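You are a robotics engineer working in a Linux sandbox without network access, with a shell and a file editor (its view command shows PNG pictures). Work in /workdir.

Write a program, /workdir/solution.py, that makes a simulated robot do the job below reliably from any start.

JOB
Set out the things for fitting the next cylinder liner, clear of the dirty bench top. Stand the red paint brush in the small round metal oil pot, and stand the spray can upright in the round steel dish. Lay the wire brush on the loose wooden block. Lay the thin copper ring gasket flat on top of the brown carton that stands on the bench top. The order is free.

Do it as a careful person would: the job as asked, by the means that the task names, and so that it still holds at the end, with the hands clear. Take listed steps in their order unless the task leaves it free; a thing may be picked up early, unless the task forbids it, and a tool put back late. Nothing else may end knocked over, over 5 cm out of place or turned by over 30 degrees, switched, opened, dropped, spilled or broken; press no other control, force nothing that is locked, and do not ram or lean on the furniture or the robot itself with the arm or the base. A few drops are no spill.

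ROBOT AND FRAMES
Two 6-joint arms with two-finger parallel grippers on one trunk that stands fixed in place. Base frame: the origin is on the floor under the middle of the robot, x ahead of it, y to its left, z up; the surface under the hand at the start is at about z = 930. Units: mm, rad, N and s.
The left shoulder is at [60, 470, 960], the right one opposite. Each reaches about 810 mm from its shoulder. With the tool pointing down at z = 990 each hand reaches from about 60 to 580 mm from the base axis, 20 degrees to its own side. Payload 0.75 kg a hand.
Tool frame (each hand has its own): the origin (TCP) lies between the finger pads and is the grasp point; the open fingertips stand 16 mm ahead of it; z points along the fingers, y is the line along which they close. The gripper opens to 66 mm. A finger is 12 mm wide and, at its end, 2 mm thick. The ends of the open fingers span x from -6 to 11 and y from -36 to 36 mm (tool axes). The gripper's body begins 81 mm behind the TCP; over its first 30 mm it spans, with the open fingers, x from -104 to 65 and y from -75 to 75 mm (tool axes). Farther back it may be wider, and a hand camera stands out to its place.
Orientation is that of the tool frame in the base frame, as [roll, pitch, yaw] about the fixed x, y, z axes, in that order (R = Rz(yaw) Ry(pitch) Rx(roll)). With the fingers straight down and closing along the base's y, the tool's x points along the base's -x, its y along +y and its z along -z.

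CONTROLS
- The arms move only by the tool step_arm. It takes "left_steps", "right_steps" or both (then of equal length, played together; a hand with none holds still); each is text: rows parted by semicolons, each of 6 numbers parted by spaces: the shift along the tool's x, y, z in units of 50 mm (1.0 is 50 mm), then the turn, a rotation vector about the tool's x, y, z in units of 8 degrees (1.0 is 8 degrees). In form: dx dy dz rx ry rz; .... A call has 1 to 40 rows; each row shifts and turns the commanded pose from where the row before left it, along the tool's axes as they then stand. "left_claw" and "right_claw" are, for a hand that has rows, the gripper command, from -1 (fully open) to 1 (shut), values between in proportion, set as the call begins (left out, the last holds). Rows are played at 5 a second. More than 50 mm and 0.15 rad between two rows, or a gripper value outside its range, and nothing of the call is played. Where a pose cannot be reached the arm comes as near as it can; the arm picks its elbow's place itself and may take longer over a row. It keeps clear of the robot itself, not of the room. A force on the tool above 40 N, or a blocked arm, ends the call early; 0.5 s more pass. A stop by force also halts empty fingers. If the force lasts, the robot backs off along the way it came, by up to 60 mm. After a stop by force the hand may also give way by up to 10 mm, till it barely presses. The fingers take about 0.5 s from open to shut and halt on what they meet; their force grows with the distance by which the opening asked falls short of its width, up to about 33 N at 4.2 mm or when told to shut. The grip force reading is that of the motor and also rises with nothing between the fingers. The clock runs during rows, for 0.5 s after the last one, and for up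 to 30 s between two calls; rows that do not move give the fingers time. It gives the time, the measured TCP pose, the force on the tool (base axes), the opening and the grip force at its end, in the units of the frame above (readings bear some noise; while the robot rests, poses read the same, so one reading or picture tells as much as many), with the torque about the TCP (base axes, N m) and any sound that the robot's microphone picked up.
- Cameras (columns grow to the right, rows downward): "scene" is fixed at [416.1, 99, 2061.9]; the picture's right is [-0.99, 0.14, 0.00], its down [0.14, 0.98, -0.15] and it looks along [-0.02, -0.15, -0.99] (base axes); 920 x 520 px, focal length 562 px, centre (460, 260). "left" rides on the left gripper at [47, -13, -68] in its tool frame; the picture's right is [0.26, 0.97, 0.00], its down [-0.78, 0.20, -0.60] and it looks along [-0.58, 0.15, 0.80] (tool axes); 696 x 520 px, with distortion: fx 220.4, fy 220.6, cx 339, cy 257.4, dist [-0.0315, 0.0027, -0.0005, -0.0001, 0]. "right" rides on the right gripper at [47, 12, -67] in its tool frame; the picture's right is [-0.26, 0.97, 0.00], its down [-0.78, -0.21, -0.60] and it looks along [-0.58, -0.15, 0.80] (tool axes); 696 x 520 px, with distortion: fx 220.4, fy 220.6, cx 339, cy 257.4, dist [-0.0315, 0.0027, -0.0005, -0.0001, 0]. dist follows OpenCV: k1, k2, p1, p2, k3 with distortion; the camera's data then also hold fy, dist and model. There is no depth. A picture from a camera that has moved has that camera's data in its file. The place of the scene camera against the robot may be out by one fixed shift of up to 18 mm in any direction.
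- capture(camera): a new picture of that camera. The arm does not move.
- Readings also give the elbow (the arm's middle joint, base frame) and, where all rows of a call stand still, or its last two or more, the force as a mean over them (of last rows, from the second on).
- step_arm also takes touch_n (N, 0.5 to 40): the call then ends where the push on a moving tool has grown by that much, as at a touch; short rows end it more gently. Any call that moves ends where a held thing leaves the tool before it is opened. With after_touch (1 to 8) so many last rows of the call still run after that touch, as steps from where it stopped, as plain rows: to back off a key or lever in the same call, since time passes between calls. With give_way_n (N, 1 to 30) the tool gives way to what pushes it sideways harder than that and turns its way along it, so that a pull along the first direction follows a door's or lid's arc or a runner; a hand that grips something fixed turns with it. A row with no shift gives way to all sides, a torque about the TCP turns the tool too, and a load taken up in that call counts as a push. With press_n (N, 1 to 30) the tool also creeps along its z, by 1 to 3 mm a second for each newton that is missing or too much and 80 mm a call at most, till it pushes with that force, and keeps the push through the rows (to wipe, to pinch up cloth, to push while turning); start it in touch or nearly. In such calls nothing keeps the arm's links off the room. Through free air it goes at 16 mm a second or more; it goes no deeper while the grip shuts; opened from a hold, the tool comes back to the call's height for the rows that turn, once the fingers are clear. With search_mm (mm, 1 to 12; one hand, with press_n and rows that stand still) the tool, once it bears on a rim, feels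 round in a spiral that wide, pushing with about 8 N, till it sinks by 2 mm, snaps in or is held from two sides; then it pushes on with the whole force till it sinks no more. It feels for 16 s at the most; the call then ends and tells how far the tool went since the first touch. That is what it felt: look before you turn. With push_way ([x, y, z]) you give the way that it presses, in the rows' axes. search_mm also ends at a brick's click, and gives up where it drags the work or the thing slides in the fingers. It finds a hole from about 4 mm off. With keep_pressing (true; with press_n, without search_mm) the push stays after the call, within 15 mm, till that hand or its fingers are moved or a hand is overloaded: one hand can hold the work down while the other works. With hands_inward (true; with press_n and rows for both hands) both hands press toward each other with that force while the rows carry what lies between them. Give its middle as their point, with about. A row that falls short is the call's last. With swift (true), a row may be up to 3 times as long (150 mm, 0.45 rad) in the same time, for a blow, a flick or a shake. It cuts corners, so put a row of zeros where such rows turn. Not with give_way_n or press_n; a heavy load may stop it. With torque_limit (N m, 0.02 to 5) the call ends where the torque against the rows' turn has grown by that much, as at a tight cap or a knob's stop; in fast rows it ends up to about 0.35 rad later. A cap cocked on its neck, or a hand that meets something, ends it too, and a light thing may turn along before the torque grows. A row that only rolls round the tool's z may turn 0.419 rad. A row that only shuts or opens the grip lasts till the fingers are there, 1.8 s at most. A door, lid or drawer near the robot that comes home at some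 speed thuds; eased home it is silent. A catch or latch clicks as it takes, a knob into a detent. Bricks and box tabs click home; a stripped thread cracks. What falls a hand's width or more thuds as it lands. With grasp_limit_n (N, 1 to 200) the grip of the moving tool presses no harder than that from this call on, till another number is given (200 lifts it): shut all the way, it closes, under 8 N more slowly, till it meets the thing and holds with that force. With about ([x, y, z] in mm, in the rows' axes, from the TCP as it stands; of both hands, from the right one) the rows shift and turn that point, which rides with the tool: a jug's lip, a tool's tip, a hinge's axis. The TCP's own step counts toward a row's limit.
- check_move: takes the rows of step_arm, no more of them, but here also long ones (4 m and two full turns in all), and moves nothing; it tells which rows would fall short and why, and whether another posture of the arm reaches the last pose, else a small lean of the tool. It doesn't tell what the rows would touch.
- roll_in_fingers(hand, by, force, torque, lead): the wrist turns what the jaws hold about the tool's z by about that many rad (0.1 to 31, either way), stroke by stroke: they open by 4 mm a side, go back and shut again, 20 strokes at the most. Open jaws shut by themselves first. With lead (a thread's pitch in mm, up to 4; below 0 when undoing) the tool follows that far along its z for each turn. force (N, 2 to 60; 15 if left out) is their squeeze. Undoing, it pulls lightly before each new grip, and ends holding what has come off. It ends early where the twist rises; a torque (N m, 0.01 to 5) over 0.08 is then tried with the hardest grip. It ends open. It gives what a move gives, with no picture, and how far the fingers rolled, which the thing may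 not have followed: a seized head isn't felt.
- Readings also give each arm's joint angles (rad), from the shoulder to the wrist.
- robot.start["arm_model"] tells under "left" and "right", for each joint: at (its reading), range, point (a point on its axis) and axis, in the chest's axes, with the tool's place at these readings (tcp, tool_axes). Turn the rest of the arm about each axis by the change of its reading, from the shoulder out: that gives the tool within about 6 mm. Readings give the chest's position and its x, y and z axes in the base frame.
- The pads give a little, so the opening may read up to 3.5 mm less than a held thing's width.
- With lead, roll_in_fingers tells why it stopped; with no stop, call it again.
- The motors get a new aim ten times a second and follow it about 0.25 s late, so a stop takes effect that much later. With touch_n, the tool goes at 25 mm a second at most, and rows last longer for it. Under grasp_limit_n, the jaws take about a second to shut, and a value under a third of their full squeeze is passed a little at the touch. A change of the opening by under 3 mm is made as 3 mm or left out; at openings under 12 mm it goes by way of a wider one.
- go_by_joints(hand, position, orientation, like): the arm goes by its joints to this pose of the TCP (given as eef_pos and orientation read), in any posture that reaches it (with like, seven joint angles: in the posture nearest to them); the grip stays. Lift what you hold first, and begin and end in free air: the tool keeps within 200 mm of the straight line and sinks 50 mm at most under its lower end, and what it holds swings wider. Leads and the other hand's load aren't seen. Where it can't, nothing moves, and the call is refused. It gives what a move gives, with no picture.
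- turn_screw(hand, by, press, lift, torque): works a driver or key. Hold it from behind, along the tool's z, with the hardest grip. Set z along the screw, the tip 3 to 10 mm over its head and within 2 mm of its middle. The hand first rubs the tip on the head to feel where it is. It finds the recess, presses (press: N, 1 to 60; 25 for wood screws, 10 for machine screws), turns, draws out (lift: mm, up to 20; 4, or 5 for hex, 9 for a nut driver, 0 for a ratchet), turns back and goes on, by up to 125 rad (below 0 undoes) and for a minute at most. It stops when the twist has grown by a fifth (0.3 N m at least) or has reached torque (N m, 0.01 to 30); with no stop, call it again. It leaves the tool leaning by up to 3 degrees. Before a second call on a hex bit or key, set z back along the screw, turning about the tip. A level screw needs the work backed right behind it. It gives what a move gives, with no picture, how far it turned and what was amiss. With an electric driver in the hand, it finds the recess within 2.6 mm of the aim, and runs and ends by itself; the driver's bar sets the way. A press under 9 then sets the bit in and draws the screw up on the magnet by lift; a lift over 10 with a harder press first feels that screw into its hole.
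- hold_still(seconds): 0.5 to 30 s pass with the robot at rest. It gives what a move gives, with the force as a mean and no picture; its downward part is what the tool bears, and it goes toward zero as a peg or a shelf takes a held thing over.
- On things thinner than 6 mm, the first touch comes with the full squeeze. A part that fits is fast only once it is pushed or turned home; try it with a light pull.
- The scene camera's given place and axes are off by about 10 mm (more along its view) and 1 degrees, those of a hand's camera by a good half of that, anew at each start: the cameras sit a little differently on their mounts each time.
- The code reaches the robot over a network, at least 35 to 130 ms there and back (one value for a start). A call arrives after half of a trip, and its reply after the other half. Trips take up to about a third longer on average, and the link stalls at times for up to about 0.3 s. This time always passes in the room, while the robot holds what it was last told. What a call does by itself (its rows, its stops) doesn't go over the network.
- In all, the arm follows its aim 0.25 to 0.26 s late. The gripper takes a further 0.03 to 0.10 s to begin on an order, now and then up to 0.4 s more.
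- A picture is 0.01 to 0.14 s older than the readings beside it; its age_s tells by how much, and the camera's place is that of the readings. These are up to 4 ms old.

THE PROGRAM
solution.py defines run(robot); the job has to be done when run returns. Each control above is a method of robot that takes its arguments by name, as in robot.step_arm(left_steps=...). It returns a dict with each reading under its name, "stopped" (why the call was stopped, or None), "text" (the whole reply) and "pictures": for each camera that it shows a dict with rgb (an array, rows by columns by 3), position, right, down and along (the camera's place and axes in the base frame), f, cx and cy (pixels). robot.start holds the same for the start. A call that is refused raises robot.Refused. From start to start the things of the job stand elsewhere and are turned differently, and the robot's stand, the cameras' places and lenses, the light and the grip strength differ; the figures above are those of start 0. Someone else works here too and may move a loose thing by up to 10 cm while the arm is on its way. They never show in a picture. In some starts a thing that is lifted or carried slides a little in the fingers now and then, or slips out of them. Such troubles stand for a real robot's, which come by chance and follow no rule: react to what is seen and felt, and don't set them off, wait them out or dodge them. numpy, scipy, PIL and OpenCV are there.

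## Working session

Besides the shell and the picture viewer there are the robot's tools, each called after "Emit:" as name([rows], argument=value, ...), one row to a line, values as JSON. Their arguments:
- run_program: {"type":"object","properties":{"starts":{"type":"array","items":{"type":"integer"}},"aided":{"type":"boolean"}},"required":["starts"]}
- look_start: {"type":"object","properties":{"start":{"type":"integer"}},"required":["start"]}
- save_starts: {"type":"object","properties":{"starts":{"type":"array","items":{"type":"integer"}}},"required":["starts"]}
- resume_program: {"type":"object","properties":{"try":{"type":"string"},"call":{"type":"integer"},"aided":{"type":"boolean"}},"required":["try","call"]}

Start 0 reads:
time_s: 0.0
left_eef_pos: [300.6, 470.0, 1175.9]
left_orientation: [3.14, -0.009, -3.14]
left_wrist_force: [0.8, -0.1, 0.1]
left_wrist_torque: [-0.02, -0.02, -0.02]
left_grip_width: 65.9
left_grasp_force: 0.1
left_joint angles: [0.002, -0.314, 0.0, 1.501, -0.002, 1.963, 0.002]
left_elbow: [23.9, 469.9, 1264.0]
right_eef_pos: [302.1, -185.2, 1178.5]
right_orientation: [-3.133, -0.003, -3.14]
right_wrist_force: [0.8, 0.7, -0.5]
right_wrist_torque: [-0.01, 0.04, 0.02]
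right_grip_width: 65.9
right_grasp_force: 0.0
right_joint angles: [0.867, 0.157, 0.0, 0.96, -0.002, 2.033, 0.864]
right_elbow: [128.0, -389.0, 1247.0]
chest position: [0.2, 0.1, 959.9]
chest axes: [[1.0, 0.0, 0.0], [0.0, 1.0, 0.0], [0.0, 0.0, 1.0]]
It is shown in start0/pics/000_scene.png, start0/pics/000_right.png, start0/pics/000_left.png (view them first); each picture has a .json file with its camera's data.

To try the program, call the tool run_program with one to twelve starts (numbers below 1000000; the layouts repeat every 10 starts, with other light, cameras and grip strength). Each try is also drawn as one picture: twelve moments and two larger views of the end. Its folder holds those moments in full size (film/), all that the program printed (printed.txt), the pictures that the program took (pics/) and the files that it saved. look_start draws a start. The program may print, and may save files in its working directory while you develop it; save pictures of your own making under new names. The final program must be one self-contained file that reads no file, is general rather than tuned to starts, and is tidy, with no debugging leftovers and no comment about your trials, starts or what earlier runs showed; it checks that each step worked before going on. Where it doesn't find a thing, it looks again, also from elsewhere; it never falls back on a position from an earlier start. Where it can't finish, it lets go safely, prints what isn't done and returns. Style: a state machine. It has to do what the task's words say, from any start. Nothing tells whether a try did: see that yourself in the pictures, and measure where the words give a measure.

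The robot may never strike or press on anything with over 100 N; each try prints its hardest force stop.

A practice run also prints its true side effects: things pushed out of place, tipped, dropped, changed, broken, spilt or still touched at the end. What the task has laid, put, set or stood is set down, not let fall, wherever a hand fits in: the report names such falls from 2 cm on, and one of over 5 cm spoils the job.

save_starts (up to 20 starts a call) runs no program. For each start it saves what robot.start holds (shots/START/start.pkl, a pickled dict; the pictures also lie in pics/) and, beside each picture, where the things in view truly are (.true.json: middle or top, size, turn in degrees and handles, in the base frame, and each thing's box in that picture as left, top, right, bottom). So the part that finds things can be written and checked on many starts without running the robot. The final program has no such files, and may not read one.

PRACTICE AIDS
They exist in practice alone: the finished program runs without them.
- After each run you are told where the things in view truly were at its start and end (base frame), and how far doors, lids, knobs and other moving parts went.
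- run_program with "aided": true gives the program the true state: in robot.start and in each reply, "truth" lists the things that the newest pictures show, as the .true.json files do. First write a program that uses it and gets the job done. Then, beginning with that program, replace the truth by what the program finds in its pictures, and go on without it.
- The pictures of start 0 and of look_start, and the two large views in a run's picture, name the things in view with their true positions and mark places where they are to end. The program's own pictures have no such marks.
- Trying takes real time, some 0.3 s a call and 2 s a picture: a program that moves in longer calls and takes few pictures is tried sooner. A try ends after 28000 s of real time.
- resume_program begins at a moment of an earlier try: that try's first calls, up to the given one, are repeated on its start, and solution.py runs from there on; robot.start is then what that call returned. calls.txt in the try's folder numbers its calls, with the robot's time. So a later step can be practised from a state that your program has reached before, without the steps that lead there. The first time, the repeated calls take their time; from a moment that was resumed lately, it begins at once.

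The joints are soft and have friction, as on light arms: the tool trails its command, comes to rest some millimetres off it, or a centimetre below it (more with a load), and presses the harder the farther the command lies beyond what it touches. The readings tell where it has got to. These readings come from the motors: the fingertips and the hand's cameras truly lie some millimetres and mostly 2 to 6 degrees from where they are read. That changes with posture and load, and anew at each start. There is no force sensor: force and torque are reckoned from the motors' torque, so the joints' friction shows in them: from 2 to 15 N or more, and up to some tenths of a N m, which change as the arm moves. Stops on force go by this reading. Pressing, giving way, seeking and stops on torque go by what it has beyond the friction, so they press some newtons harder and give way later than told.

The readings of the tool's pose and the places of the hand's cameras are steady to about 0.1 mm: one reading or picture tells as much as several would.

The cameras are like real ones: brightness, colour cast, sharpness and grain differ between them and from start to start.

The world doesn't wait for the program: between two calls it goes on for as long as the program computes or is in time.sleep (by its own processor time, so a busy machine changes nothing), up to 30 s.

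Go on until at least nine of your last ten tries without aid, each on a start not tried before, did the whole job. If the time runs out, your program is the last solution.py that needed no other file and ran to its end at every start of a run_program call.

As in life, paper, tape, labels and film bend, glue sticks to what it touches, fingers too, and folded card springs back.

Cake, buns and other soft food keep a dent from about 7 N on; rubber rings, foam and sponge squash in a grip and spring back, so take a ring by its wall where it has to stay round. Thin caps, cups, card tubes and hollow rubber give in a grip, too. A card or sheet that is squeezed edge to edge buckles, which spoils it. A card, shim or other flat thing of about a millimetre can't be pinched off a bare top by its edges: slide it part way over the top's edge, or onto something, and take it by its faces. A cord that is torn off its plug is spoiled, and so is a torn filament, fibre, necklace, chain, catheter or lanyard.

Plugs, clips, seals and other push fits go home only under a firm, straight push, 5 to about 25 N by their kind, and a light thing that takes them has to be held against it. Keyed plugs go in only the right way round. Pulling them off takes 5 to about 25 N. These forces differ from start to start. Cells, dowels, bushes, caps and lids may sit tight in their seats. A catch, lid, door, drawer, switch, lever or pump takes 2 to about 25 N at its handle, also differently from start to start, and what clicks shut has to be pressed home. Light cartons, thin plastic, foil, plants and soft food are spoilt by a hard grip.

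```bash
cd /workdir; ls -laR . | head -50; cat start0/pics/*.json; nproc; free -g; python3 -c "import cv2, numpy, scipy; print(cv2.__version__, numpy.__version__, scipy.__version__)"; pip list 2>/dev/null
```

```text
.:
total 16
drwxr-xr-x  4 agent agent 4096 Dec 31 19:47 .
drwxr-xr-x 22 root  root  4096 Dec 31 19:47 ..
drwxr-xr-x  2 agent agent 4096 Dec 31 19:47 pics
drwxr-xr-x  3 agent agent 4096 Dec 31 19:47 start0

./pics:
total 8
drwxr-xr-x 2 agent agent 4096 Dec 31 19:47 .
drwxr-xr-x 4 agent agent 4096 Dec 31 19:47 ..

./start0:
total 12
drwxr-xr-x 3 agent agent 4096 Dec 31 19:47 .
drwxr-xr-x 4 agent agent 4096 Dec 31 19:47 ..
drwxr-xr-x 2 agent agent 4096 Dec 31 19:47 pics

./start0/pics:
total 1708
drwxr-xr-x 2 agent agent   4096 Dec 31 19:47 .
drwxr-xr-x 3 agent agent   4096 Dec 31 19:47 ..
-rw-r--r-- 1 agent agent    274 Jan  1  1970 000_left.json
-rw-r--r-- 1 agent agent 543958 Jan  1  1970 000_left.png
-rw-r--r-- 1 agent agent    279 Jan  1  1970 000_right.json
-rw-r--r-- 1 agent agent 455430 Jan  1  1970 000_right.png
-rw-r--r-- 1 agent agent    195 Jan  1  1970 000_scene.json
-rw-r--r-- 1 agent agent 724104 Jan  1  1970 000_scene.png
{"position": [252.5, 456.0, 1244.4], "right": [-0.2587, 0.9659, 0.0043], "down": [0.781, 0.2066, 0.5893], "along": [0.5683, 0.1558, -0.808], "f": 220.4, "cx": 339.0, "cy": 257.4, "fy": 220.6, "dist": [-0.0315, 0.0027, -0.0005, -0.0001, 0], "model": "radial", "age_s": 0.033}{"position": [255.2, -172.0, 1245.1], "right": [0.2527, 0.9675, -0.0095], "down": [0.7792, -0.1978, 0.5947], "along": [0.5735, -0.1577, -0.8039], "f": 220.4, "cx": 339.0, "cy": 257.4, "fy": 220.6, "dist": [-0.0315, 0.0027, -0.0005, -0.0001, 0], "model": "radial", "age_s": 0.025}{"position": [416.1, 99.0, 2061.9], "right": [-0.9902, 0.1394, 0.0], "down": [0.1378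, 0.9786, -0.1525], "along": [-0.0213, -0.1511, -0.9883], "f": 561.7, "cx": 460.0, "cy": 260.0, "age_s": 0.052}2
               total        used        free      shared  buff/cache   available
Mem:               3           0           3           0           0           3
Swap:              0           0           0
4.12.0 2.3.5 1.16.1
```

View /workdir/start0/pics/000_scene.png

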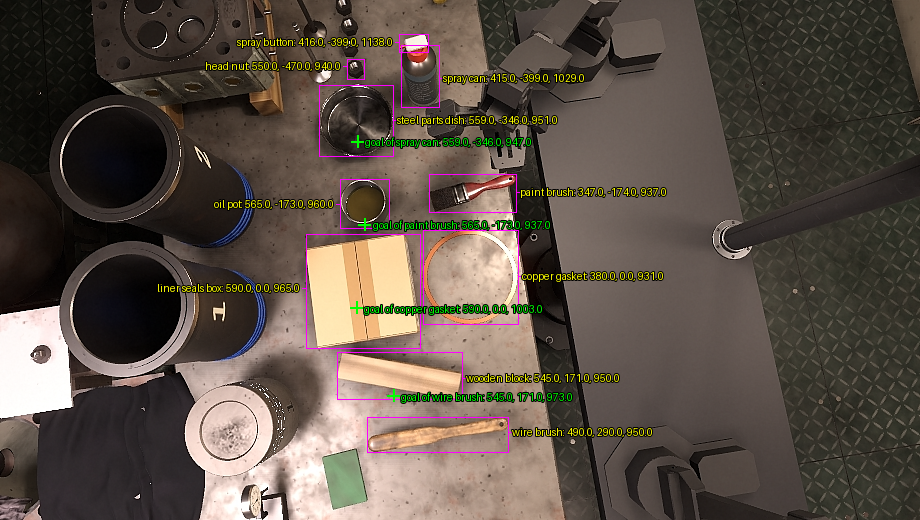

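View /workdir/start0/pics/000_right.png

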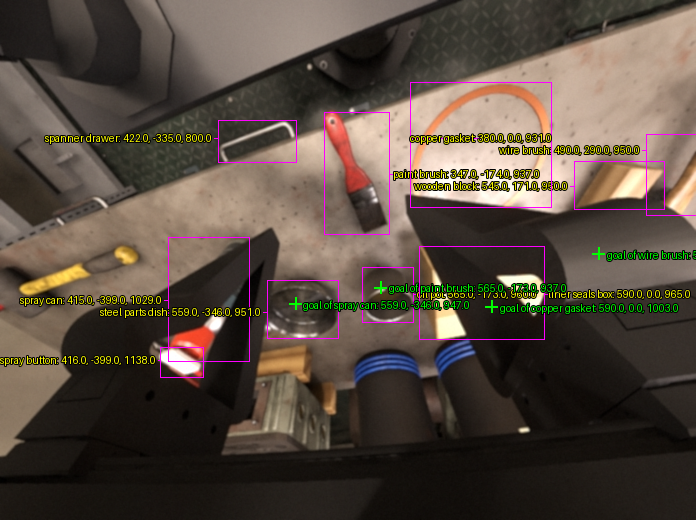

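View /workdir/start0/pics/000_left.png

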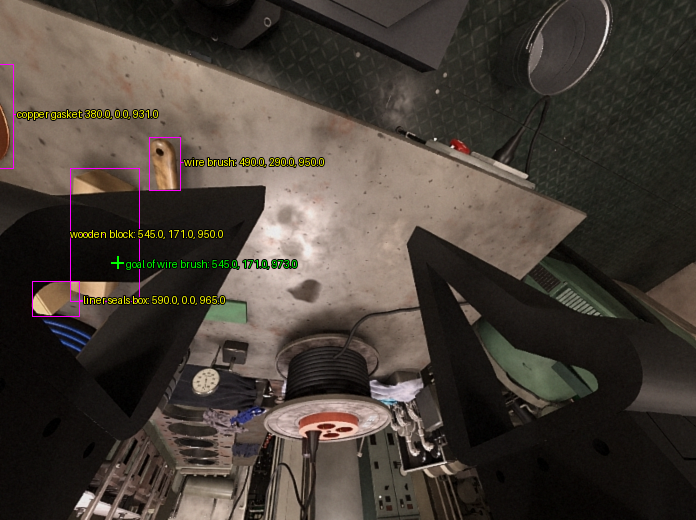

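Emit:
save_starts(starts=[0,1,2,3,4,5,6,7,8,9,10,11,12,13,14,15,16,17,18,19])

```text
shots/0: start.pkl, pics/000_scene.true.json, pics/000_right.true.json, pics/000_left.true.json
shots/1: start.pkl, pics/000_scene.true.json, pics/000_right.true.json, pics/000_left.true.json
shots/2: start.pkl, pics/000_scene.true.json, pics/000_right.true.json, pics/000_left.true.json
shots/3: start.pkl, pics/000_scene.true.json, pics/000_right.true.json, pics/000_left.true.json
shots/4: start.pkl, pics/000_scene.true.json, pics/000_right.true.json, pics/000_left.true.json
shots/5: start.pkl, pics/000_scene.true.json, pics/000_right.true.json, pics/000_left.true.json
shots/6: start.pkl, pics/000_scene.true.json, pics/000_right.true.json, pics/000_left.true.json
shots/7: start.pkl, pics/000_scene.true.json, pics/000_right.true.json, pics/000_left.true.json
shots/8: start.pkl, pics/000_scene.true.json, pics/000_right.true.json, pics/000_left.true.json
shots/9: start.pkl, pics/000_scene.true.json, pics/000_right.true.json, pics/000_left.true.json
shots/10: start.pkl, pics/000_scene.true.json, pics/000_right.true.json, pics/000_left.true.json
shots/11: start.pkl, pics/000_scene.true.json, pics/000_right.true.json, pics/000_left.true.json
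shots/12: start.pkl, pics/000_scene.true.json, pics/000_right.true.json, pics/000_left.true.json
shots/13: start.pkl, pics/000_scene.true.json, pics/000_right.true.json, pics/000_left.true.json
shots/14: start.pkl, pics/000_scene.true.json, pics/000_right.true.json, pics/000_left.true.json
shots/15: start.pkl, pics/000_scene.true.json, pics/000_right.true.json, pics/000_left.true.json
shots/16: start.pkl, pics/000_scene.true.json, pics/000_right.true.json, pics/000_left.true.json
shots/17: start.pkl, pics/000_scene.true.json, pics/000_right.true.json, pics/000_left.true.json
shots/18: start.pkl, pics/000_scene.true.json, pics/000_right.true.json, pics/000_left.true.json
shots/19: start.pkl, pics/000_scene.true.json, pics/000_right.true.json, pics/000_left.true.json
```

```bash
cd /workdir; ls shots/0 shots/0/pics; cat shots/0/pics/000_scene.true.json; echo; python3 -c "
import pickle
d=pickle.load(open('shots/0/start.pkl','rb'))
for k,v in d.items():
    if k=='pictures':
        for c,p in v.items():
            print(c,{a:(b if a!='rgb' else b.shape) for a,b in p.items()})
    else: print(k,v)
"
```

```text
shots/0:
pics
start.pkl

shots/0/pics:
000_left.json
000_left.png
000_left.true.json
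000_right.json
000_right.png
000_right.true.json
000_scene.json
000_scene.png
000_scene.true.json
{"time_s": 0.0, "things": [{"name": "paint brush", "centre": [347.0, -174.0, 937.0], "size": [176.0, 41.0, 13.0], "yaw": 8.0, "tilt": 0, "foot_top_z": [930.0, 943.0], "handles": [[296.0, -181.0, 936.0]], "box": [429, 174, 516, 212]}, {"name": "oil pot", "centre": [565.0, -173.0, 960.0], "size": [88.0, 88.0, 60.0], "yaw": 83.0, "tilt": 0, "foot_top_z": [930.0, 990.0], "box": [340, 179, 389, 228]}, {"name": "spray can", "centre": [415.0, -399.0, 1029.0], "size": [65.0, 65.0, 199.0], "yaw": 47.0, "tilt": 0, "foot_top_z": [930.0, 1129.0], "box": [401, 45, 439, 107]}, {"name": "steel parts dish", "centre": [559.0, -346.0, 951.0], "size": [150.0, 146.0, 42.0], "yaw": -3.0, "tilt": 0, "foot_top_z": [930.0, 972.0], "box": [319, 85, 393, 156]}, {"name": "wire brush", "centre": [490.0, 290.0, 950.0], "size": [266.0, 30.0, 40.0], "yaw": 0.0, "tilt": 0, "foot_top_z": [930.0, 970.0], "handles": [[414.0, 290.0, 963.0]], "box": [367, 417, 508, 452]}, {"name": "wooden block", "centre": [545.0, 171.0, 950.0], "size": [235.0, 50.0, 40.0], "yaw": 161.0, "tilt": 0, "foot_top_z": [930.0, 970.0], "box": [337, 352, 462, 399]}, {"name": "copper gasket", "centre": [380.0, 0.0, 931.0], "size": [192.0, 192.0, 2.0], "yaw": -90.0, "tilt": 0, "foot_top_z": [930.0, 932.0], "box": [423, 230, 518, 324]}, {"name": "liner seals box", "centre": [590.0, 0.0, 965.0], "size": [190.0, 190.0, 70.0], "yaw": -90.0, "tilt": 0, "foot_top_z": [930.0, 1000.0], "box": [306, 234, 420, 348]}, {"name": "spray button", "centre": [416.0, -399.0, 1138.0], "handles": [[415.0, -399.0, 1143.0]], "moves": "slides", "axis": [0.0, 0.0, -1.0], "now": -0.0, "shut_open": [0.0, 4.0], "box": [399, 34, 428, 52]}, {"name": "spanner drawer",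 "centre": [422.0, -335.0, 800.0], "handles": [[251.0, -335.0, 810.0]], "moves": "slides", "axis": [-1.0, 0.0, 0.0], "now": 0.0, "shut_open": [0.0, 340.0]}, {"name": "head nut", "centre": [550.0, -470.0, 940.0], "size": [35.0, 30.0, 20.0], "yaw": -90.0, "tilt": 0, "foot_top_z": [930.0, 950.0], "box": [347, 59, 364, 79]}]}
stopped None
text time_s: 0.0
left_eef_pos: [300.6, 470.0, 1175.9]
left_orientation: [3.14, -0.009, -3.14]
left_wrist_force: [0.8, -0.1, 0.1]
left_wrist_torque: [-0.02, -0.02, -0.02]
left_grip_width: 65.9
left_grasp_force: 0.1
left_joint angles: [0.002, -0.314, 0.0, 1.501, -0.002, 1.963, 0.002]
left_elbow: [23.9, 469.9, 1264.0]
right_eef_pos: [302.1, -185.2, 1178.5]
right_orientation: [-3.133, -0.003, -3.14]
right_wrist_force: [0.8, 0.7, -0.5]
right_wrist_torque: [-0.01, 0.04, 0.02]
right_grip_width: 65.9
right_grasp_force: 0.0
right_joint angles: [0.867, 0.157, 0.0, 0.96, -0.002, 2.033, 0.864]
right_elbow: [128.0, -389.0, 1247.0]
chest position: [0.2, 0.1, 959.9]
chest axes: [[1.0, 0.0, 0.0], [0.0, 1.0, 0.0], [0.0, 0.0, 1.0]]
time_s 0.0
left_eef_pos [300.6, 470.0, 1175.9]
left_orientation [3.14, -0.009, -3.14]
left_wrist_force [0.8, -0.1, 0.1]
left_wrist_torque [-0.02, -0.02, -0.02]
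left_grip_width 65.9
left_grasp_force 0.1
left_joint angles [0.002, -0.314, 0.0, 1.501, -0.002, 1.963, 0.002]
left_elbow [23.9, 469.9, 1264.0]
right_eef_pos [302.1, -185.2, 1178.5]
right_orientation [-3.133, -0.003, -3.14]
right_wrist_force [0.8, 0.7, -0.5]
right_wrist_torque [-0.01, 0.04, 0.02]
right_grip_width 65.9
right_grasp_force 0.0
right_joint angles [0.867, 0.157, 0.0, 0.96, -0.002, 2.033, 0.864]
right_elbow [128.0, -389.0, 1247.0]
chest position [0.2, 0.1, 959.9]
chest axes [[1.0, 0.0, 0.0], [0.0, 1.0, 0.0], [0.0, 0.0, 1.0]]
scene {'position': array([ 416.1,   99. , 2061.9]), 'right': array([-0.9902,  0.1394,  0.    ]), 'down': array([ 0.1378,  0.9786, -0.1525]), 'along': array([-0.0213, -0.1511, -0.9883]), 'f': 561.7, 'cx': 460.0, 'cy': 260.0, 'age_s': 0.052, 'rgb': (520, 920, 3)}
right {'position': array([ 255.2, -172. , 1245.1]), 'right': array([ 0.2527,  0.9675, -0.0095]), 'down': array([ 0.7792, -0.1978,  0.5947]), 'along': array([ 0.5735, -0.1577, -0.8039]), 'f': 220.4, 'cx': 339.0, 'cy': 257.4, 'fy': 220.6, 'dist': array([-0.0315,  0.0027, -0.0005, -0.0001,  0.    ]), 'model': 'radial', 'age_s': 0.025, 'rgb': (520, 696, 3)}
left {'position': array([ 252.5,  456. , 1244.4]), 'right': array([-0.2587,  0.9659,  0.0043]), 'down': array([0.781 , 0.2066, 0.5893]), 'along': array([ 0.5683,  0.1558, -0.808 ]), 'f': 220.4, 'cx': 339.0, 'cy': 257.4, 'fy': 220.6, 'dist': array([-0.0315,  0.0027, -0.0005, -0.0001,  0.    ]), 'model': 'radial', 'age_s': 0.033, 'rgb': (520, 696, 3)}
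arm_model {'left': {'at': [0.00227, -0.31346, 0.0, 1.50168, -0.00262, 1.96332, 0.00209], 'range': [[-3.05433, 3.05433], [-1.81514, 1.22173], [0.0, 0.0], [0.03491, 3.10669], [-3.05433, 3.05433], [-1.8326, 2.19911], [-3.05433, 3.05433]], 'point': [[60.0, 470.0, -48.1], [60.0, 470.0, 0.0], [60.0, 470.0, 0.0], [24.1, 470.1, 303.7], [209.7, 469.7, 378.4], [302.4, 469.5, 415.8], [301.4, 469.7, 311.0]], 'axis': [[0.0, 0.0, -1.0], [0.0022, 1.0, 0.0], [0.0, 0.0, 0.0], [0.0022, 1.0, 0.0], [-0.9277, 0.0021, -0.3734], [0.0013, 1.0, 0.0024], [0.0098, -0.0024, 0.9999]], 'slides': [False, False, False, False, False, False, False], 'tcp': [300.5, 469.9, 216.0], 'tool_axes': [[-1.0, -0.0017, 0.009], [-0.0017, 1.0, 0.0024], [-0.009, 0.0024, -1.0]]}, 'right': {'at': [0.86725, 0.15743, 0.0, 0.96063, -0.00192, 2.03278, 0.86359], 'range': [[-3.05433, 3.05433], [-1.81514, 1.22173], [0.0, 0.0], [0.03491, 3.10669], [-3.05433, 3.05433], [-1.8326, 2.19911], [-3.05433, 3.05433]], 'point': [[60.0, -470.0, -48.0], [60.0, -470.0, 0.0], [60.0, -470.0, 0.0], [128.5, -389.3, 287.0], [244.8, -252.1, 374.5], [303.0, -183.6, 418.2], [302.5, -184.4, 313.5]], 'axis': [[0.0, 0.0, 1.0], [-0.7626, 0.6469, 0.0], [0.0, 0.0, 0.0], [-0.7626, 0.6469, 0.0], [0.5817, 0.6857, 0.4375], [-0.7621, 0.6475, -0.0017], [-0.0046, -0.008, -1.0]], 'slides': [False, False, False, False, False, False, False], 'tcp': [302.1, -185.2, 218.5], 'tool_axes': [[-1.0, -0.002, 0.0038], [-0.002, 1.0, -0.008], [-0.0038, -0.008, -1.0]]}}
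```

```bash
cd /workdir; mkdir -p dev; cat > dev/list.py <<'E'
import json,sys,pickle
names=['paint brush','oil pot','spray can','steel parts dish','wire brush','wooden block','copper gasket','liner seals box']
for n in names:
    print(n)
    for s in range(20):
        t=json.load(open(f'shots/{s}/pics/000_scene.true.json'))['things']
        f=[x for x in t if x['name']==n]
        if not f: print('  ',s,'none');continue
        x=f[0]; print('  ',s,x['centre'],x['size'],x['yaw'],x['tilt'],x['foot_top_z'],x.get('handles',''))
for s in range(20):
    d=pickle.load(open(f'shots/{s}/start.pkl','rb'))
    t=json.load(open(f'shots/{s}/pics/000_scene.true.json'))['things']
    p=d['pictures']['scene']
    print(s,d['left_eef_pos'],d['right_eef_pos'],d['chest position'],p['position'],p['along'],p['f'],[x['name'] for x in t if x['name'] not in names])
E
python3 dev/list.py
python3 - <<'E'
import cv2,numpy as np
for k in range(2):
    ims=[cv2.imread(f'/workdir/shots/{s}/pics/000_scene.png') for s in range(k*6,k*6+6)]
    cv2.imwrite(f'/workdir/dev/m{k}.png',np.vstack([np.hstack(ims[i:i+2]) for i in (0,2,4)]))
E
```

```text
paint brush
   0 [347.0, -174.0, 937.0] [176.0, 41.0, 13.0] 8.0 0 [930.0, 943.0] [[296.0, -181.0, 936.0]]
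   1 [429.0, -106.0, 937.0] [176.0, 41.0, 13.0] 161.0 0 [930.0, 943.0] [[478.0, -123.0, 936.0]]
   2 [325.0, -168.0, 937.0] [176.0, 41.0, 13.0] 103.0 0 [930.0, 943.0] [[337.0, -218.0, 936.0]]
   3 [290.0, -91.0, 937.0] [176.0, 41.0, 13.0] 107.0 0 [930.0, 943.0] [[305.0, -140.0, 936.0]]
   4 [340.0, -78.0, 937.0] [176.0, 41.0, 13.0] -112.0 0 [930.0, 943.0] [[359.0, -30.0, 936.0]]
   5 [387.0, -183.0, 937.0] [176.0, 41.0, 13.0] -9.0 0 [930.0, 943.0] [[336.0, -175.0, 936.0]]
   6 [398.0, -163.0, 937.0] [176.0, 41.0, 13.0] 32.0 0 [930.0, 943.0] [[354.0, -190.0, 936.0]]
   7 [330.0, -282.0, 937.0] [176.0, 41.0, 13.0] -99.0 0 [930.0, 943.0] [[338.0, -231.0, 936.0]]
   8 [406.0, -269.0, 937.0] [176.0, 41.0, 13.0] -87.0 0 [930.0, 943.0] [[404.0, -218.0, 936.0]]
   9 [305.0, -107.0, 937.0] [176.0, 41.0, 13.0] -31.0 0 [930.0, 943.0] [[261.0, -81.0, 936.0]]
   10 [347.0, -174.0, 937.0] [176.0, 41.0, 13.0] 7.0 0 [930.0, 943.0] [[296.0, -181.0, 936.0]]
   11 [429.0, -106.0, 937.0] [176.0, 41.0, 13.0] 161.0 0 [930.0, 943.0] [[478.0, -123.0, 936.0]]
   12 [325.0, -168.0, 937.0] [176.0, 41.0, 13.0] 104.0 0 [930.0, 943.0] [[337.0, -218.0, 936.0]]
   13 [290.0, -91.0, 937.0] [176.0, 41.0, 13.0] 107.0 0 [930.0, 943.0] [[305.0, -140.0, 936.0]]
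   14 [340.0, -78.0, 937.0] [176.0, 41.0, 13.0] -112.0 0 [930.0, 943.0] [[359.0, -30.0, 936.0]]
   15 [387.0, -183.0, 937.0] [176.0, 41.0, 13.0] -9.0 0 [930.0, 943.0] [[336.0, -175.0, 936.0]]
   16 [398.0, -163.0, 937.0] [176.0, 41.0, 13.0] 32.0 0 [930.0, 943.0] [[354.0, -190.0, 936.0]]
   17 [330.0, -282.0, 937.0] [176.0, 41.0, 13.0] -99.0 0 [930.0, 943.0] [[338.0, -231.0, 936.0]]
   18 [406.0, -269.0, 937.0] [176.0, 41.0, 13.0] -87.0 0 [930.0, 943.0] [[404.0, -218.0, 936.0]]
   19 [305.0, -107.0, 937.0] [176.0, 41.0, 13.0] -31.0 0 [930.0, 943.0] [[261.0, -81.0, 936.0]]
oil pot
   0 [565.0, -173.0, 960.0] [88.0, 88.0, 60.0] 83.0 0 [930.0, 990.0] 
   1 [619.0, -125.0, 960.0] [88.0, 88.0, 60.0] 107.0 0 [930.0, 990.0] 
   2 [572.0, -28.0, 960.0] [88.0, 88.0, 60.0] 106.0 0 [930.0, 990.0] 
   3 [476.0, -23.0, 960.0] [88.0, 88.0, 60.0] -61.0 0 [930.0, 990.0] 
   4 [536.0, -24.0, 960.0] [88.0, 88.0, 60.0] -42.0 0 [930.0, 990.0] 
   5 [609.0, -184.0, 960.0] [88.0, 88.0, 60.0] -156.0 0 [930.0, 990.0] 
   6 [578.0, -113.0, 960.0] [88.0, 88.0, 60.0] 108.0 0 [930.0, 990.0] 
   7 [690.0, -158.0, 960.0] [88.0, 88.0, 60.0] -8.0 0 [930.0, 990.0] 
   8 [578.0, -180.0, 960.0] [88.0, 88.0, 60.0] 32.0 0 [930.0, 990.0] 
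   9 [473.0, -21.0, 960.0] [88.0, 88.0, 60.0] 150.0 0 [930.0, 990.0] 
   10 [565.0, -173.0, 960.0] [88.0, 88.0, 60.0] 83.0 0 [930.0, 990.0] 
   11 [619.0, -125.0, 960.0] [88.0, 88.0, 60.0] 107.0 0 [930.0, 990.0] 
   12 [572.0, -28.0, 960.0] [88.0, 88.0, 60.0] 106.0 0 [930.0, 990.0] 
   13 [476.0, -23.0, 960.0] [88.0, 88.0, 60.0] -61.0 0 [930.0, 990.0] 
   14 [536.0, -24.0, 960.0] [88.0, 88.0, 60.0] -42.0 0 [930.0, 990.0] 
   15 [609.0, -184.0, 960.0] [88.0, 88.0, 60.0] -156.0 0 [930.0, 990.0] 
   16 [578.0, -113.0, 960.0] [88.0, 88.0, 60.0] 108.0 0 [930.0, 990.0] 
   17 [690.0, -158.0, 960.0] [88.0, 88.0, 60.0] -8.0 0 [930.0, 990.0] 
   18 [578.0, -180.0, 960.0] [88.0, 88.0, 60.0] 32.0 0 [930.0, 990.0] 
   19 [473.0, -21.0, 960.0] [88.0, 88.0, 60.0] 150.0 0 [930.0, 990.0] 
spray can
   0 [415.0, -399.0, 1029.0] [65.0, 65.0, 199.0] 47.0 0 [930.0, 1129.0] 
   1 [371.0, -293.0, 1029.0] [65.0, 65.0, 199.0] -1.0 0 [930.0, 1129.0] 
   2 [259.0, -303.0, 1029.0] [65.0, 65.0, 199.0] -1.0 0 [930.0, 1129.0] 
   3 [351.0, -263.0, 1029.0] [65.0, 65.0, 199.0] 143.0 0 [930.0, 1129.0] 
   4 [353.0, -342.0, 1029.0] [65.0, 65.0, 199.0] -146.0 0 [930.0, 1129.0] 
   5 [364.0, -288.0, 1029.0] [65.0, 65.0, 199.0] -91.0 0 [930.0, 1129.0] 
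   6 [439.0, -387.0, 1029.0] [65.0, 65.0, 199.0] 178.0 0 [930.0, 1129.0] 
   7 [409.0, -451.0, 1029.0] [65.0, 65.0, 199.0] -5.0 0 [930.0, 1129.0] 
   8 [346.0, -494.0, 1029.0] [65.0, 65.0, 199.0] -119.0 0 [930.0, 1129.0] 
   9 [403.0, -355.0, 1029.0] [65.0, 65.0, 199.0] -138.0 0 [930.0, 1129.0] 
   10 [415.0, -399.0, 1029.0] [65.0, 65.0, 199.0] 47.0 0 [930.0, 1129.0] 
   11 [371.0, -293.0, 1029.0] [65.0, 65.0, 199.0] -1.0 0 [930.0, 1129.0] 
   12 [259.0, -303.0, 1029.0] [65.0, 65.0, 199.0] -1.0 0 [930.0, 1129.0] 
   13 [351.0, -263.0, 1029.0] [65.0, 65.0, 199.0] 143.0 0 [930.0, 1129.0] 
   14 [353.0, -342.0, 1029.0] [65.0, 65.0, 199.0] -146.0 0 [930.0, 1129.0] 
   15 [364.0, -288.0, 1029.0] [65.0, 65.0, 199.0] -91.0 0 [930.0, 1129.0] 
   16 [439.0, -387.0, 1029.0] [65.0, 65.0, 199.0] 178.0 0 [930.0, 1129.0] 
   17 [409.0, -451.0, 1029.0] [65.0, 65.0, 199.0] -5.0 0 [930.0, 1129.0] 
   18 [346.0, -494.0, 1029.0] [65.0, 65.0, 199.0] -119.0 0 [930.0, 1129.0] 
   19 [403.0, -355.0, 1029.0] [65.0, 65.0, 199.0] -138.0 0 [930.0, 1129.0] 
steel parts dish
   0 [559.0, -346.0, 951.0] [150.0, 146.0, 42.0] -3.0 0 [930.0, 972.0] 
   1 [617.0, -276.0, 951.0] [150.0, 146.0, 42.0] -6.0 0 [930.0, 972.0] 
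   2 [505.0, -191.0, 951.0] [150.0, 146.0, 42.0] -81.0 0 [930.0, 972.0] 
   3 [564.0, -197.0, 951.0] [150.0, 146.0, 42.0] 2.0 0 [930.0, 972.0] 
   4 [501.0, -193.0, 951.0] [150.0, 146.0, 42.0] -95.0 0 [930.0, 972.0] 
   5 [568.0, -340.0, 951.0] [150.0, 146.0, 42.0] -169.0 0 [930.0, 972.0] 
   6 [652.0, -297.0, 951.0] [150.0, 146.0, 42.0] 165.0 0 [930.0, 972.0] 
   7 [591.0, -353.0, 951.0] [150.0, 146.0, 42.0] -97.0 0 [930.0, 972.0] 
   8 [587.0, -349.0, 951.0] [150.0, 146.0, 42.0] -17.0 0 [930.0, 972.0] 
   9 [502.0, -174.0, 951.0] [150.0, 146.0, 42.0] 5.0 0 [930.0, 972.0] 
   10 [559.0, -346.0, 951.0] [150.0, 146.0, 42.0] -3.0 0 [930.0, 972.0] 
   11 [617.0, -276.0, 951.0] [150.0, 146.0, 42.0] -6.0 0 [930.0, 972.0] 
   12 [505.0, -191.0, 951.0] [150.0, 146.0, 42.0] -81.0 0 [930.0, 972.0] 
   13 [564.0, -197.0, 951.0] [150.0, 146.0, 42.0] 2.0 0 [930.0, 972.0] 
   14 [501.0, -193.0, 951.0] [150.0, 146.0, 42.0] -95.0 0 [930.0, 972.0] 
   15 [568.0, -340.0, 951.0] [150.0, 146.0, 42.0] -169.0 0 [930.0, 972.0] 
   16 [652.0, -297.0, 951.0] [150.0, 146.0, 42.0] 165.0 0 [930.0, 972.0] 
   17 [591.0, -353.0, 951.0] [150.0, 146.0, 42.0] -97.0 0 [930.0, 972.0] 
   18 [587.0, -349.0, 951.0] [150.0, 146.0, 42.0] -17.0 0 [930.0, 972.0] 
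   19 [502.0, -174.0, 951.0] [150.0, 146.0, 42.0] 5.0 0 [930.0, 972.0] 
wire brush
   0 [490.0, 290.0, 950.0] [266.0, 30.0, 40.0] 0.0 0 [930.0, 970.0] [[414.0, 290.0, 963.0]]
   1 [593.0, 390.0, 950.0] [266.0, 30.0, 40.0] 110.0 0 [930.0, 970.0] [[620.0, 319.0, 963.0]]
   2 [453.0, 528.0, 950.0] [266.0, 30.0, 40.0] -6.0 0 [930.0, 970.0] [[377.0, 535.0, 963.0]]
   3 [446.0, 498.0, 950.0] [266.0, 30.0, 40.0] -34.0 0 [930.0, 970.0] [[383.0, 540.0, 963.0]]
   4 [488.0, 468.0, 950.0] [266.0, 30.0, 40.0] -119.0 0 [930.0, 970.0] [[525.0, 534.0, 963.0]]
   5 [543.0, 352.0, 950.0] [266.0, 30.0, 40.0] -55.0 0 [930.0, 970.0] [[499.0, 414.0, 963.0]]
   6 [579.0, 416.0, 950.0] [266.0, 30.0, 40.0] -77.0 0 [930.0, 970.0] [[562.0, 490.0, 963.0]]
   7 [499.0, 268.0, 950.0] [266.0, 30.0, 40.0] 14.0 0 [930.0, 970.0] [[425.0, 249.0, 963.0]]
   8 [518.0, 402.0, 950.0] [266.0, 30.0, 40.0] -67.0 0 [930.0, 970.0] [[489.0, 472.0, 963.0]]
   9 [461.0, 443.0, 950.0] [266.0, 30.0, 40.0] -24.0 0 [930.0, 970.0] [[392.0, 474.0, 963.0]]
   10 [490.0, 290.0, 950.0] [266.0, 30.0, 40.0] 0.0 0 [930.0, 970.0] [[414.0, 290.0, 963.0]]
   11 [593.0, 390.0, 950.0] [266.0, 30.0, 40.0] 110.0 0 [930.0, 970.0] [[619.0, 319.0, 963.0]]
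   12 [453.0, 528.0, 950.0] [266.0, 30.0, 40.0] -6.0 0 [930.0, 970.0] [[377.0, 535.0, 963.0]]
   13 [446.0, 498.0, 950.0] [266.0, 30.0, 40.0] -34.0 0 [930.0, 970.0] [[383.0, 540.0, 963.0]]
   14 [488.0, 468.0, 950.0] [266.0, 30.0, 40.0] -119.0 0 [930.0, 970.0] [[525.0, 534.0, 963.0]]
   15 [543.0, 352.0, 950.0] [266.0, 30.0, 40.0] -55.0 0 [930.0, 970.0] [[499.0, 414.0, 963.0]]
   16 [579.0, 416.0, 950.0] [266.0, 30.0, 40.0] -77.0 0 [930.0, 970.0] [[562.0, 490.0, 963.0]]
   17 [499.0, 268.0, 950.0] [266.0, 30.0, 40.0] 14.0 0 [930.0, 970.0] [[425.0, 249.0, 963.0]]
   18 [518.0, 402.0, 950.0] [266.0, 30.0, 40.0] -67.0 0 [930.0, 970.0] [[489.0, 472.0, 963.0]]
   19 [461.0, 443.0, 950.0] [266.0, 30.0, 40.0] -24.0 0 [930.0, 970.0] [[392.0, 474.0, 963.0]]
wooden block
   0 [545.0, 171.0, 950.0] [235.0, 50.0, 40.0] 161.0 0 [930.0, 970.0] 
   1 [600.0, 170.0, 950.0] [235.0, 50.0, 40.0] 0.0 0 [930.0, 970.0] 
   2 [539.0, 297.0, 950.0] [235.0, 50.0, 40.0] 177.0 0 [930.0, 970.0] 
   3 [508.0, 351.0, 950.0] [235.0, 50.0, 40.0] -7.0 0 [930.0, 970.0] 
   4 [500.0, 270.0, 950.0] [235.0, 50.0, 40.0] 0.0 0 [930.0, 970.0] 
   5 [573.0, 165.0, 950.0] [235.0, 50.0, 40.0] -180.0 0 [930.0, 970.0] 
   6 [584.0, 203.0, 950.0] [235.0, 50.0, 40.0] 178.0 0 [930.0, 970.0] 
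   7 [550.0, 120.0, 950.0] [235.0, 50.0, 40.0] 0.0 0 [930.0, 970.0] 
   8 [561.0, 172.0, 950.0] [235.0, 50.0, 40.0] 179.0 0 [930.0, 970.0] 
   9 [542.0, 294.0, 950.0] [235.0, 50.0, 40.0] -5.0 0 [930.0, 970.0] 
   10 [545.0, 171.0, 950.0] [235.0, 50.0, 40.0] 161.0 0 [930.0, 970.0] 
   11 [600.0, 170.0, 950.0] [235.0, 50.0, 40.0] 0.0 0 [930.0, 970.0] 
   12 [539.0, 297.0, 950.0] [235.0, 50.0, 40.0] 177.0 0 [930.0, 970.0] 
   13 [508.0, 351.0, 950.0] [235.0, 50.0, 40.0] -7.0 0 [930.0, 970.0] 
   14 [500.0, 270.0, 950.0] [235.0, 50.0, 40.0] 0.0 0 [930.0, 970.0] 
   15 [573.0, 165.0, 950.0] [235.0, 50.0, 40.0] -180.0 0 [930.0, 970.0] 
   16 [584.0, 203.0, 950.0] [235.0, 50.0, 40.0] 178.0 0 [930.0, 970.0] 
   17 [550.0, 120.0, 950.0] [235.0, 50.0, 40.0] 0.0 0 [930.0, 970.0] 
   18 [561.0, 172.0, 950.0] [235.0, 50.0, 40.0] 179.0 0 [930.0, 970.0] 
   19 [542.0, 294.0, 950.0] [235.0, 50.0, 40.0] -5.0 0 [930.0, 970.0] 
copper gasket
   0 [380.0, 0.0, 931.0] [192.0, 192.0, 2.0] -90.0 0 [930.0, 932.0] 
   1 [430.0, 50.0, 931.0] [192.0, 192.0, 2.0] -90.0 0 [930.0, 932.0] 
   2 [330.0, 150.0, 931.0] [192.0, 192.0, 2.0] -90.0 0 [930.0, 932.0] 
   3 [309.0, 154.0, 931.0] [192.0, 192.0, 2.0] 10.0 0 [930.0, 932.0] 
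   4 [330.0, 150.0, 931.0] [192.0, 192.0, 2.0] -90.0 0 [930.0, 932.0] 
   5 [380.0, 0.0, 931.0] [192.0, 192.0, 2.0] -90.0 0 [930.0, 932.0] 
   6 [399.0, 12.0, 931.0] [192.0, 192.0, 2.0] 0.0 0 [930.0, 932.0] 
   7 [380.0, 0.0, 931.0] [192.0, 192.0, 2.0] -90.0 0 [930.0, 932.0] 
   8 [380.0, 0.0, 931.0] [192.0, 192.0, 2.0] -90.0 0 [930.0, 932.0] 
   9 [330.0, 150.0, 931.0] [192.0, 192.0, 2.0] -90.0 0 [930.0, 932.0] 
   10 [380.0, 0.0, 931.0] [192.0, 192.0, 2.0] -90.0 0 [930.0, 932.0] 
   11 [430.0, 50.0, 931.0] [192.0, 192.0, 2.0] -90.0 0 [930.0, 932.0] 
   12 [330.0, 150.0, 931.0] [192.0, 192.0, 2.0] -90.0 0 [930.0, 932.0] 
   13 [309.0, 154.0, 931.0] [192.0, 192.0, 2.0] 10.0 0 [930.0, 932.0] 
   14 [330.0, 150.0, 931.0] [192.0, 192.0, 2.0] -90.0 0 [930.0, 932.0] 
   15 [380.0, 0.0, 931.0] [192.0, 192.0, 2.0] -90.0 0 [930.0, 932.0] 
   16 [399.0, 12.0, 931.0] [192.0, 192.0, 2.0] 0.0 0 [930.0, 932.0] 
   17 [380.0, 0.0, 931.0] [192.0, 192.0, 2.0] -90.0 0 [930.0, 932.0] 
   18 [380.0, 0.0, 931.0] [192.0, 192.0, 2.0] -90.0 0 [930.0, 932.0] 
   19 [330.0, 150.0, 931.0] [192.0, 192.0, 2.0] -90.0 0 [930.0, 932.0] 
liner seals box
   0 [590.0, 0.0, 965.0] [190.0, 190.0, 70.0] -90.0 0 [930.0, 1000.0] 
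   1 [640.0, 50.0, 965.0] [190.0, 190.0, 70.0] -90.0 0 [930.0, 1000.0] 
   2 [540.0, 150.0, 965.0] [190.0, 190.0, 70.0] -90.0 0 [930.0, 1000.0] 
   3 [540.0, 150.0, 965.0] [190.0, 190.0, 70.0] -90.0 0 [930.0, 1000.0] 
   4 [540.0, 150.0, 965.0] [190.0, 190.0, 70.0] -90.0 0 [930.0, 1000.0] 
   5 [590.0, 0.0, 965.0] [190.0, 190.0, 70.0] -90.0 0 [930.0, 1000.0] 
   6 [640.0, 50.0, 965.0] [190.0, 190.0, 70.0] -90.0 0 [930.0, 1000.0] 
   7 [590.0, 0.0, 965.0] [190.0, 190.0, 70.0] -90.0 0 [930.0, 1000.0] 
   8 [590.0, 0.0, 965.0] [190.0, 190.0, 70.0] -90.0 0 [930.0, 1000.0] 
   9 [540.0, 150.0, 965.0] [190.0, 190.0, 70.0] -90.0 0 [930.0, 1000.0] 
   10 [590.0, 0.0, 965.0] [190.0, 190.0, 70.0] -90.0 0 [930.0, 1000.0] 
   11 [640.0, 50.0, 965.0] [190.0, 190.0, 70.0] -90.0 0 [930.0, 1000.0] 
   12 [540.0, 150.0, 965.0] [190.0, 190.0, 70.0] -90.0 0 [930.0, 1000.0] 
   13 [540.0, 150.0, 965.0] [190.0, 190.0, 70.0] -90.0 0 [930.0, 1000.0] 
   14 [540.0, 150.0, 965.0] [190.0, 190.0, 70.0] -90.0 0 [930.0, 1000.0] 
   15 [590.0, 0.0, 965.0] [190.0, 190.0, 70.0] -90.0 0 [930.0, 1000.0] 
   16 [640.0, 50.0, 965.0] [190.0, 190.0, 70.0] -90.0 0 [930.0, 1000.0] 
   17 [590.0, 0.0, 965.0] [190.0, 190.0, 70.0] -90.0 0 [930.0, 1000.0] 
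   18 [590.0, 0.0, 965.0] [190.0, 190.0, 70.0] -90.0 0 [930.0, 1000.0] 
   19 [540.0, 150.0, 965.0] [190.0, 190.0, 70.0] -90.0 0 [930.0, 1000.0] 
0 [300.6, 470.0, 1175.9] [302.1, -185.2, 1178.5] [0.2, 0.1, 959.9] [ 416.1   99.  2061.9] [-0.0213 -0.1511 -0.9883] 561.7 ['spray button', 'spanner drawer', 'head nut']
1 [264.4, 120.8, 1177.7] [258.9, -131.1, 1178.9] [-0.1, -0.2, 959.9] [ 323.5   43.4 2058.5] [ 0.1347  0.0197 -0.9907] 636.0 ['spray button']
2 [255.0, 139.1, 1178.1] [271.5, -102.8, 1177.6] [0.2, -0.1, 960.0] [ 465.8  -40.  2000.4] [-0.1447  0.0858 -0.9858] 530.2 ['spray button', 'head nut', 'spanner drawer', 'head nut', 'inlet valve']
3 [282.3, 214.8, 1178.8] [300.5, -469.9, 1158.1] [0.1, 0.1, 960.1] [ 656.5   41.  2042.6] [-0.3159 -0.0211 -0.9486] 665.3 ['spray button', 'rubber mallet', 'head nut', 'head nut', 'head nut', 'exhaust valve', 'head nut', 'inlet valve']
4 [293.0, 199.8, 1178.9] [300.7, -470.3, 1158.1] [-0.0, 0.0, 959.8] [ 635.9  -88.  2046.7] [-0.2479  0.0742 -0.9659] 714.3 ['spray button', 'head nut', 'head nut', 'rubber mallet', 'head nut', 'exhaust valve', 'head nut', 'inlet valve']
5 [300.1, 470.0, 1175.7] [258.3, -132.9, 1178.3] [-0.1, 0.1, 960.0] [ 395.5 -232.1 2039.3] [ 0.0033  0.2026 -0.9793] 537.6 ['spray button']
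6 [300.7, 469.7, 1172.6] [260.7, -127.2, 1178.3] [0.2, 0.0, 959.9] [ 399.4  153.7 2099.4] [ 0.0232 -0.0942 -0.9953] 422.8 ['spray button']
7 [300.6, 470.2, 1158.2] [279.1, -218.6, 1202.3] [-0.1, -0.3, 960.1] [ 642.5  198.5 2016.1] [-0.2692 -0.2146 -0.9389] 577.4 ['spray button', 'lamp switch', 'spanner drawer']
8 [300.6, 470.1, 1175.0] [253.1, -141.6, 1178.0] [-0.1, 0.0, 960.1] [ 361.3  -94.5 2095.1] [ 0.0541  0.0362 -0.9979] 651.5 ['spray button']
9 [307.1, 176.5, 1178.0] [271.9, -102.4, 1178.0] [0.0, 0.0, 960.1] [ 623.7 -203.3 1948. ] [-0.2246  0.2026 -0.9532] 668.7 ['spray button', 'head nut', 'spanner drawer', 'head nut', 'inlet valve']
10 [300.8, 469.5, 1176.1] [258.8, -132.0, 1178.3] [-0.2, 0.2, 960.0] [ 620.5   10.5 2038.5] [-0.2374  0.0034 -0.9714] 687.0 ['spray button']
11 [300.6, 470.7, 1176.1] [264.1, -119.6, 1178.4] [-0.0, 0.1, 960.2] [ 665.4  249.3 2029.1] [-0.2142 -0.1816 -0.9598] 581.4 ['spray button']
12 [291.1, 203.3, 1178.7] [300.7, -469.9, 1158.1] [-0.2, 0.1, 960.0] [ 580.4  353.1 2004.6] [-0.1808 -0.2442 -0.9527] 471.1 ['spray button', 'rubber mallet', 'head nut', 'head nut', 'head nut', 'exhaust valve', 'head nut', 'inlet valve']
13 [259.8, 129.3, 1178.1] [300.3, -469.7, 1157.8] [-0.1, 0.1, 960.0] [ 383.8 -205.5 2058.5] [-0.0748  0.2321 -0.9698] 542.6 ['spray button', 'rubber mallet', 'head nut', 'head nut', 'head nut', 'exhaust valve', 'head nut', 'inlet valve']
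14 [292.7, 199.4, 1178.9] [300.9, -470.2, 1158.2] [-0.0, 0.0, 960.1] [ 690.3  -37.  2035.6] [-0.3243  0.0473 -0.9448] 714.3 ['spray button', 'head nut', 'head nut', 'rubber mallet', 'head nut', 'exhaust valve', 'head nut', 'inlet valve']
15 [300.2, 470.1, 1175.7] [254.0, -140.2, 1178.0] [-0.1, 0.2, 959.9] [ 580.6    5.1 2059.7] [-0.1702  0.0147 -0.9853] 714.3 ['spray button']
16 [300.4, 469.9, 1172.2] [265.7, -117.1, 1178.2] [-0.2, -0.1, 960.0] [ 407.2  225.1 2090.5] [-0.0075 -0.1887 -0.982 ] 417.2 ['spray button']
17 [300.5, 470.2, 1174.4] [307.9, -175.6, 1177.8] [-0.2, 0.1, 960.1] [ 743.9  173.2 1989.2] [-0.3711 -0.1767 -0.9116] 599.9 ['spray button', 'spanner drawer', 'head nut']
18 [300.5, 470.2, 1175.7] [276.4, -221.9, 1179.2] [0.0, -0.1, 960.1] [ 651.2   96.8 2068.6] [-0.2505 -0.0881 -0.9641] 676.4 ['spray button', 'spanner drawer', 'head nut']
19 [261.8, 127.1, 1177.8] [300.6, -470.1, 1158.3] [0.0, -0.0, 960.1] [ 687.6  -69.4 1995.8] [-0.3484  0.0379 -0.9366] 699.7 ['spray button', 'rubber mallet', 'head nut', 'head nut', 'head nut', 'exhaust valve', 'head nut', 'inlet valve']
```

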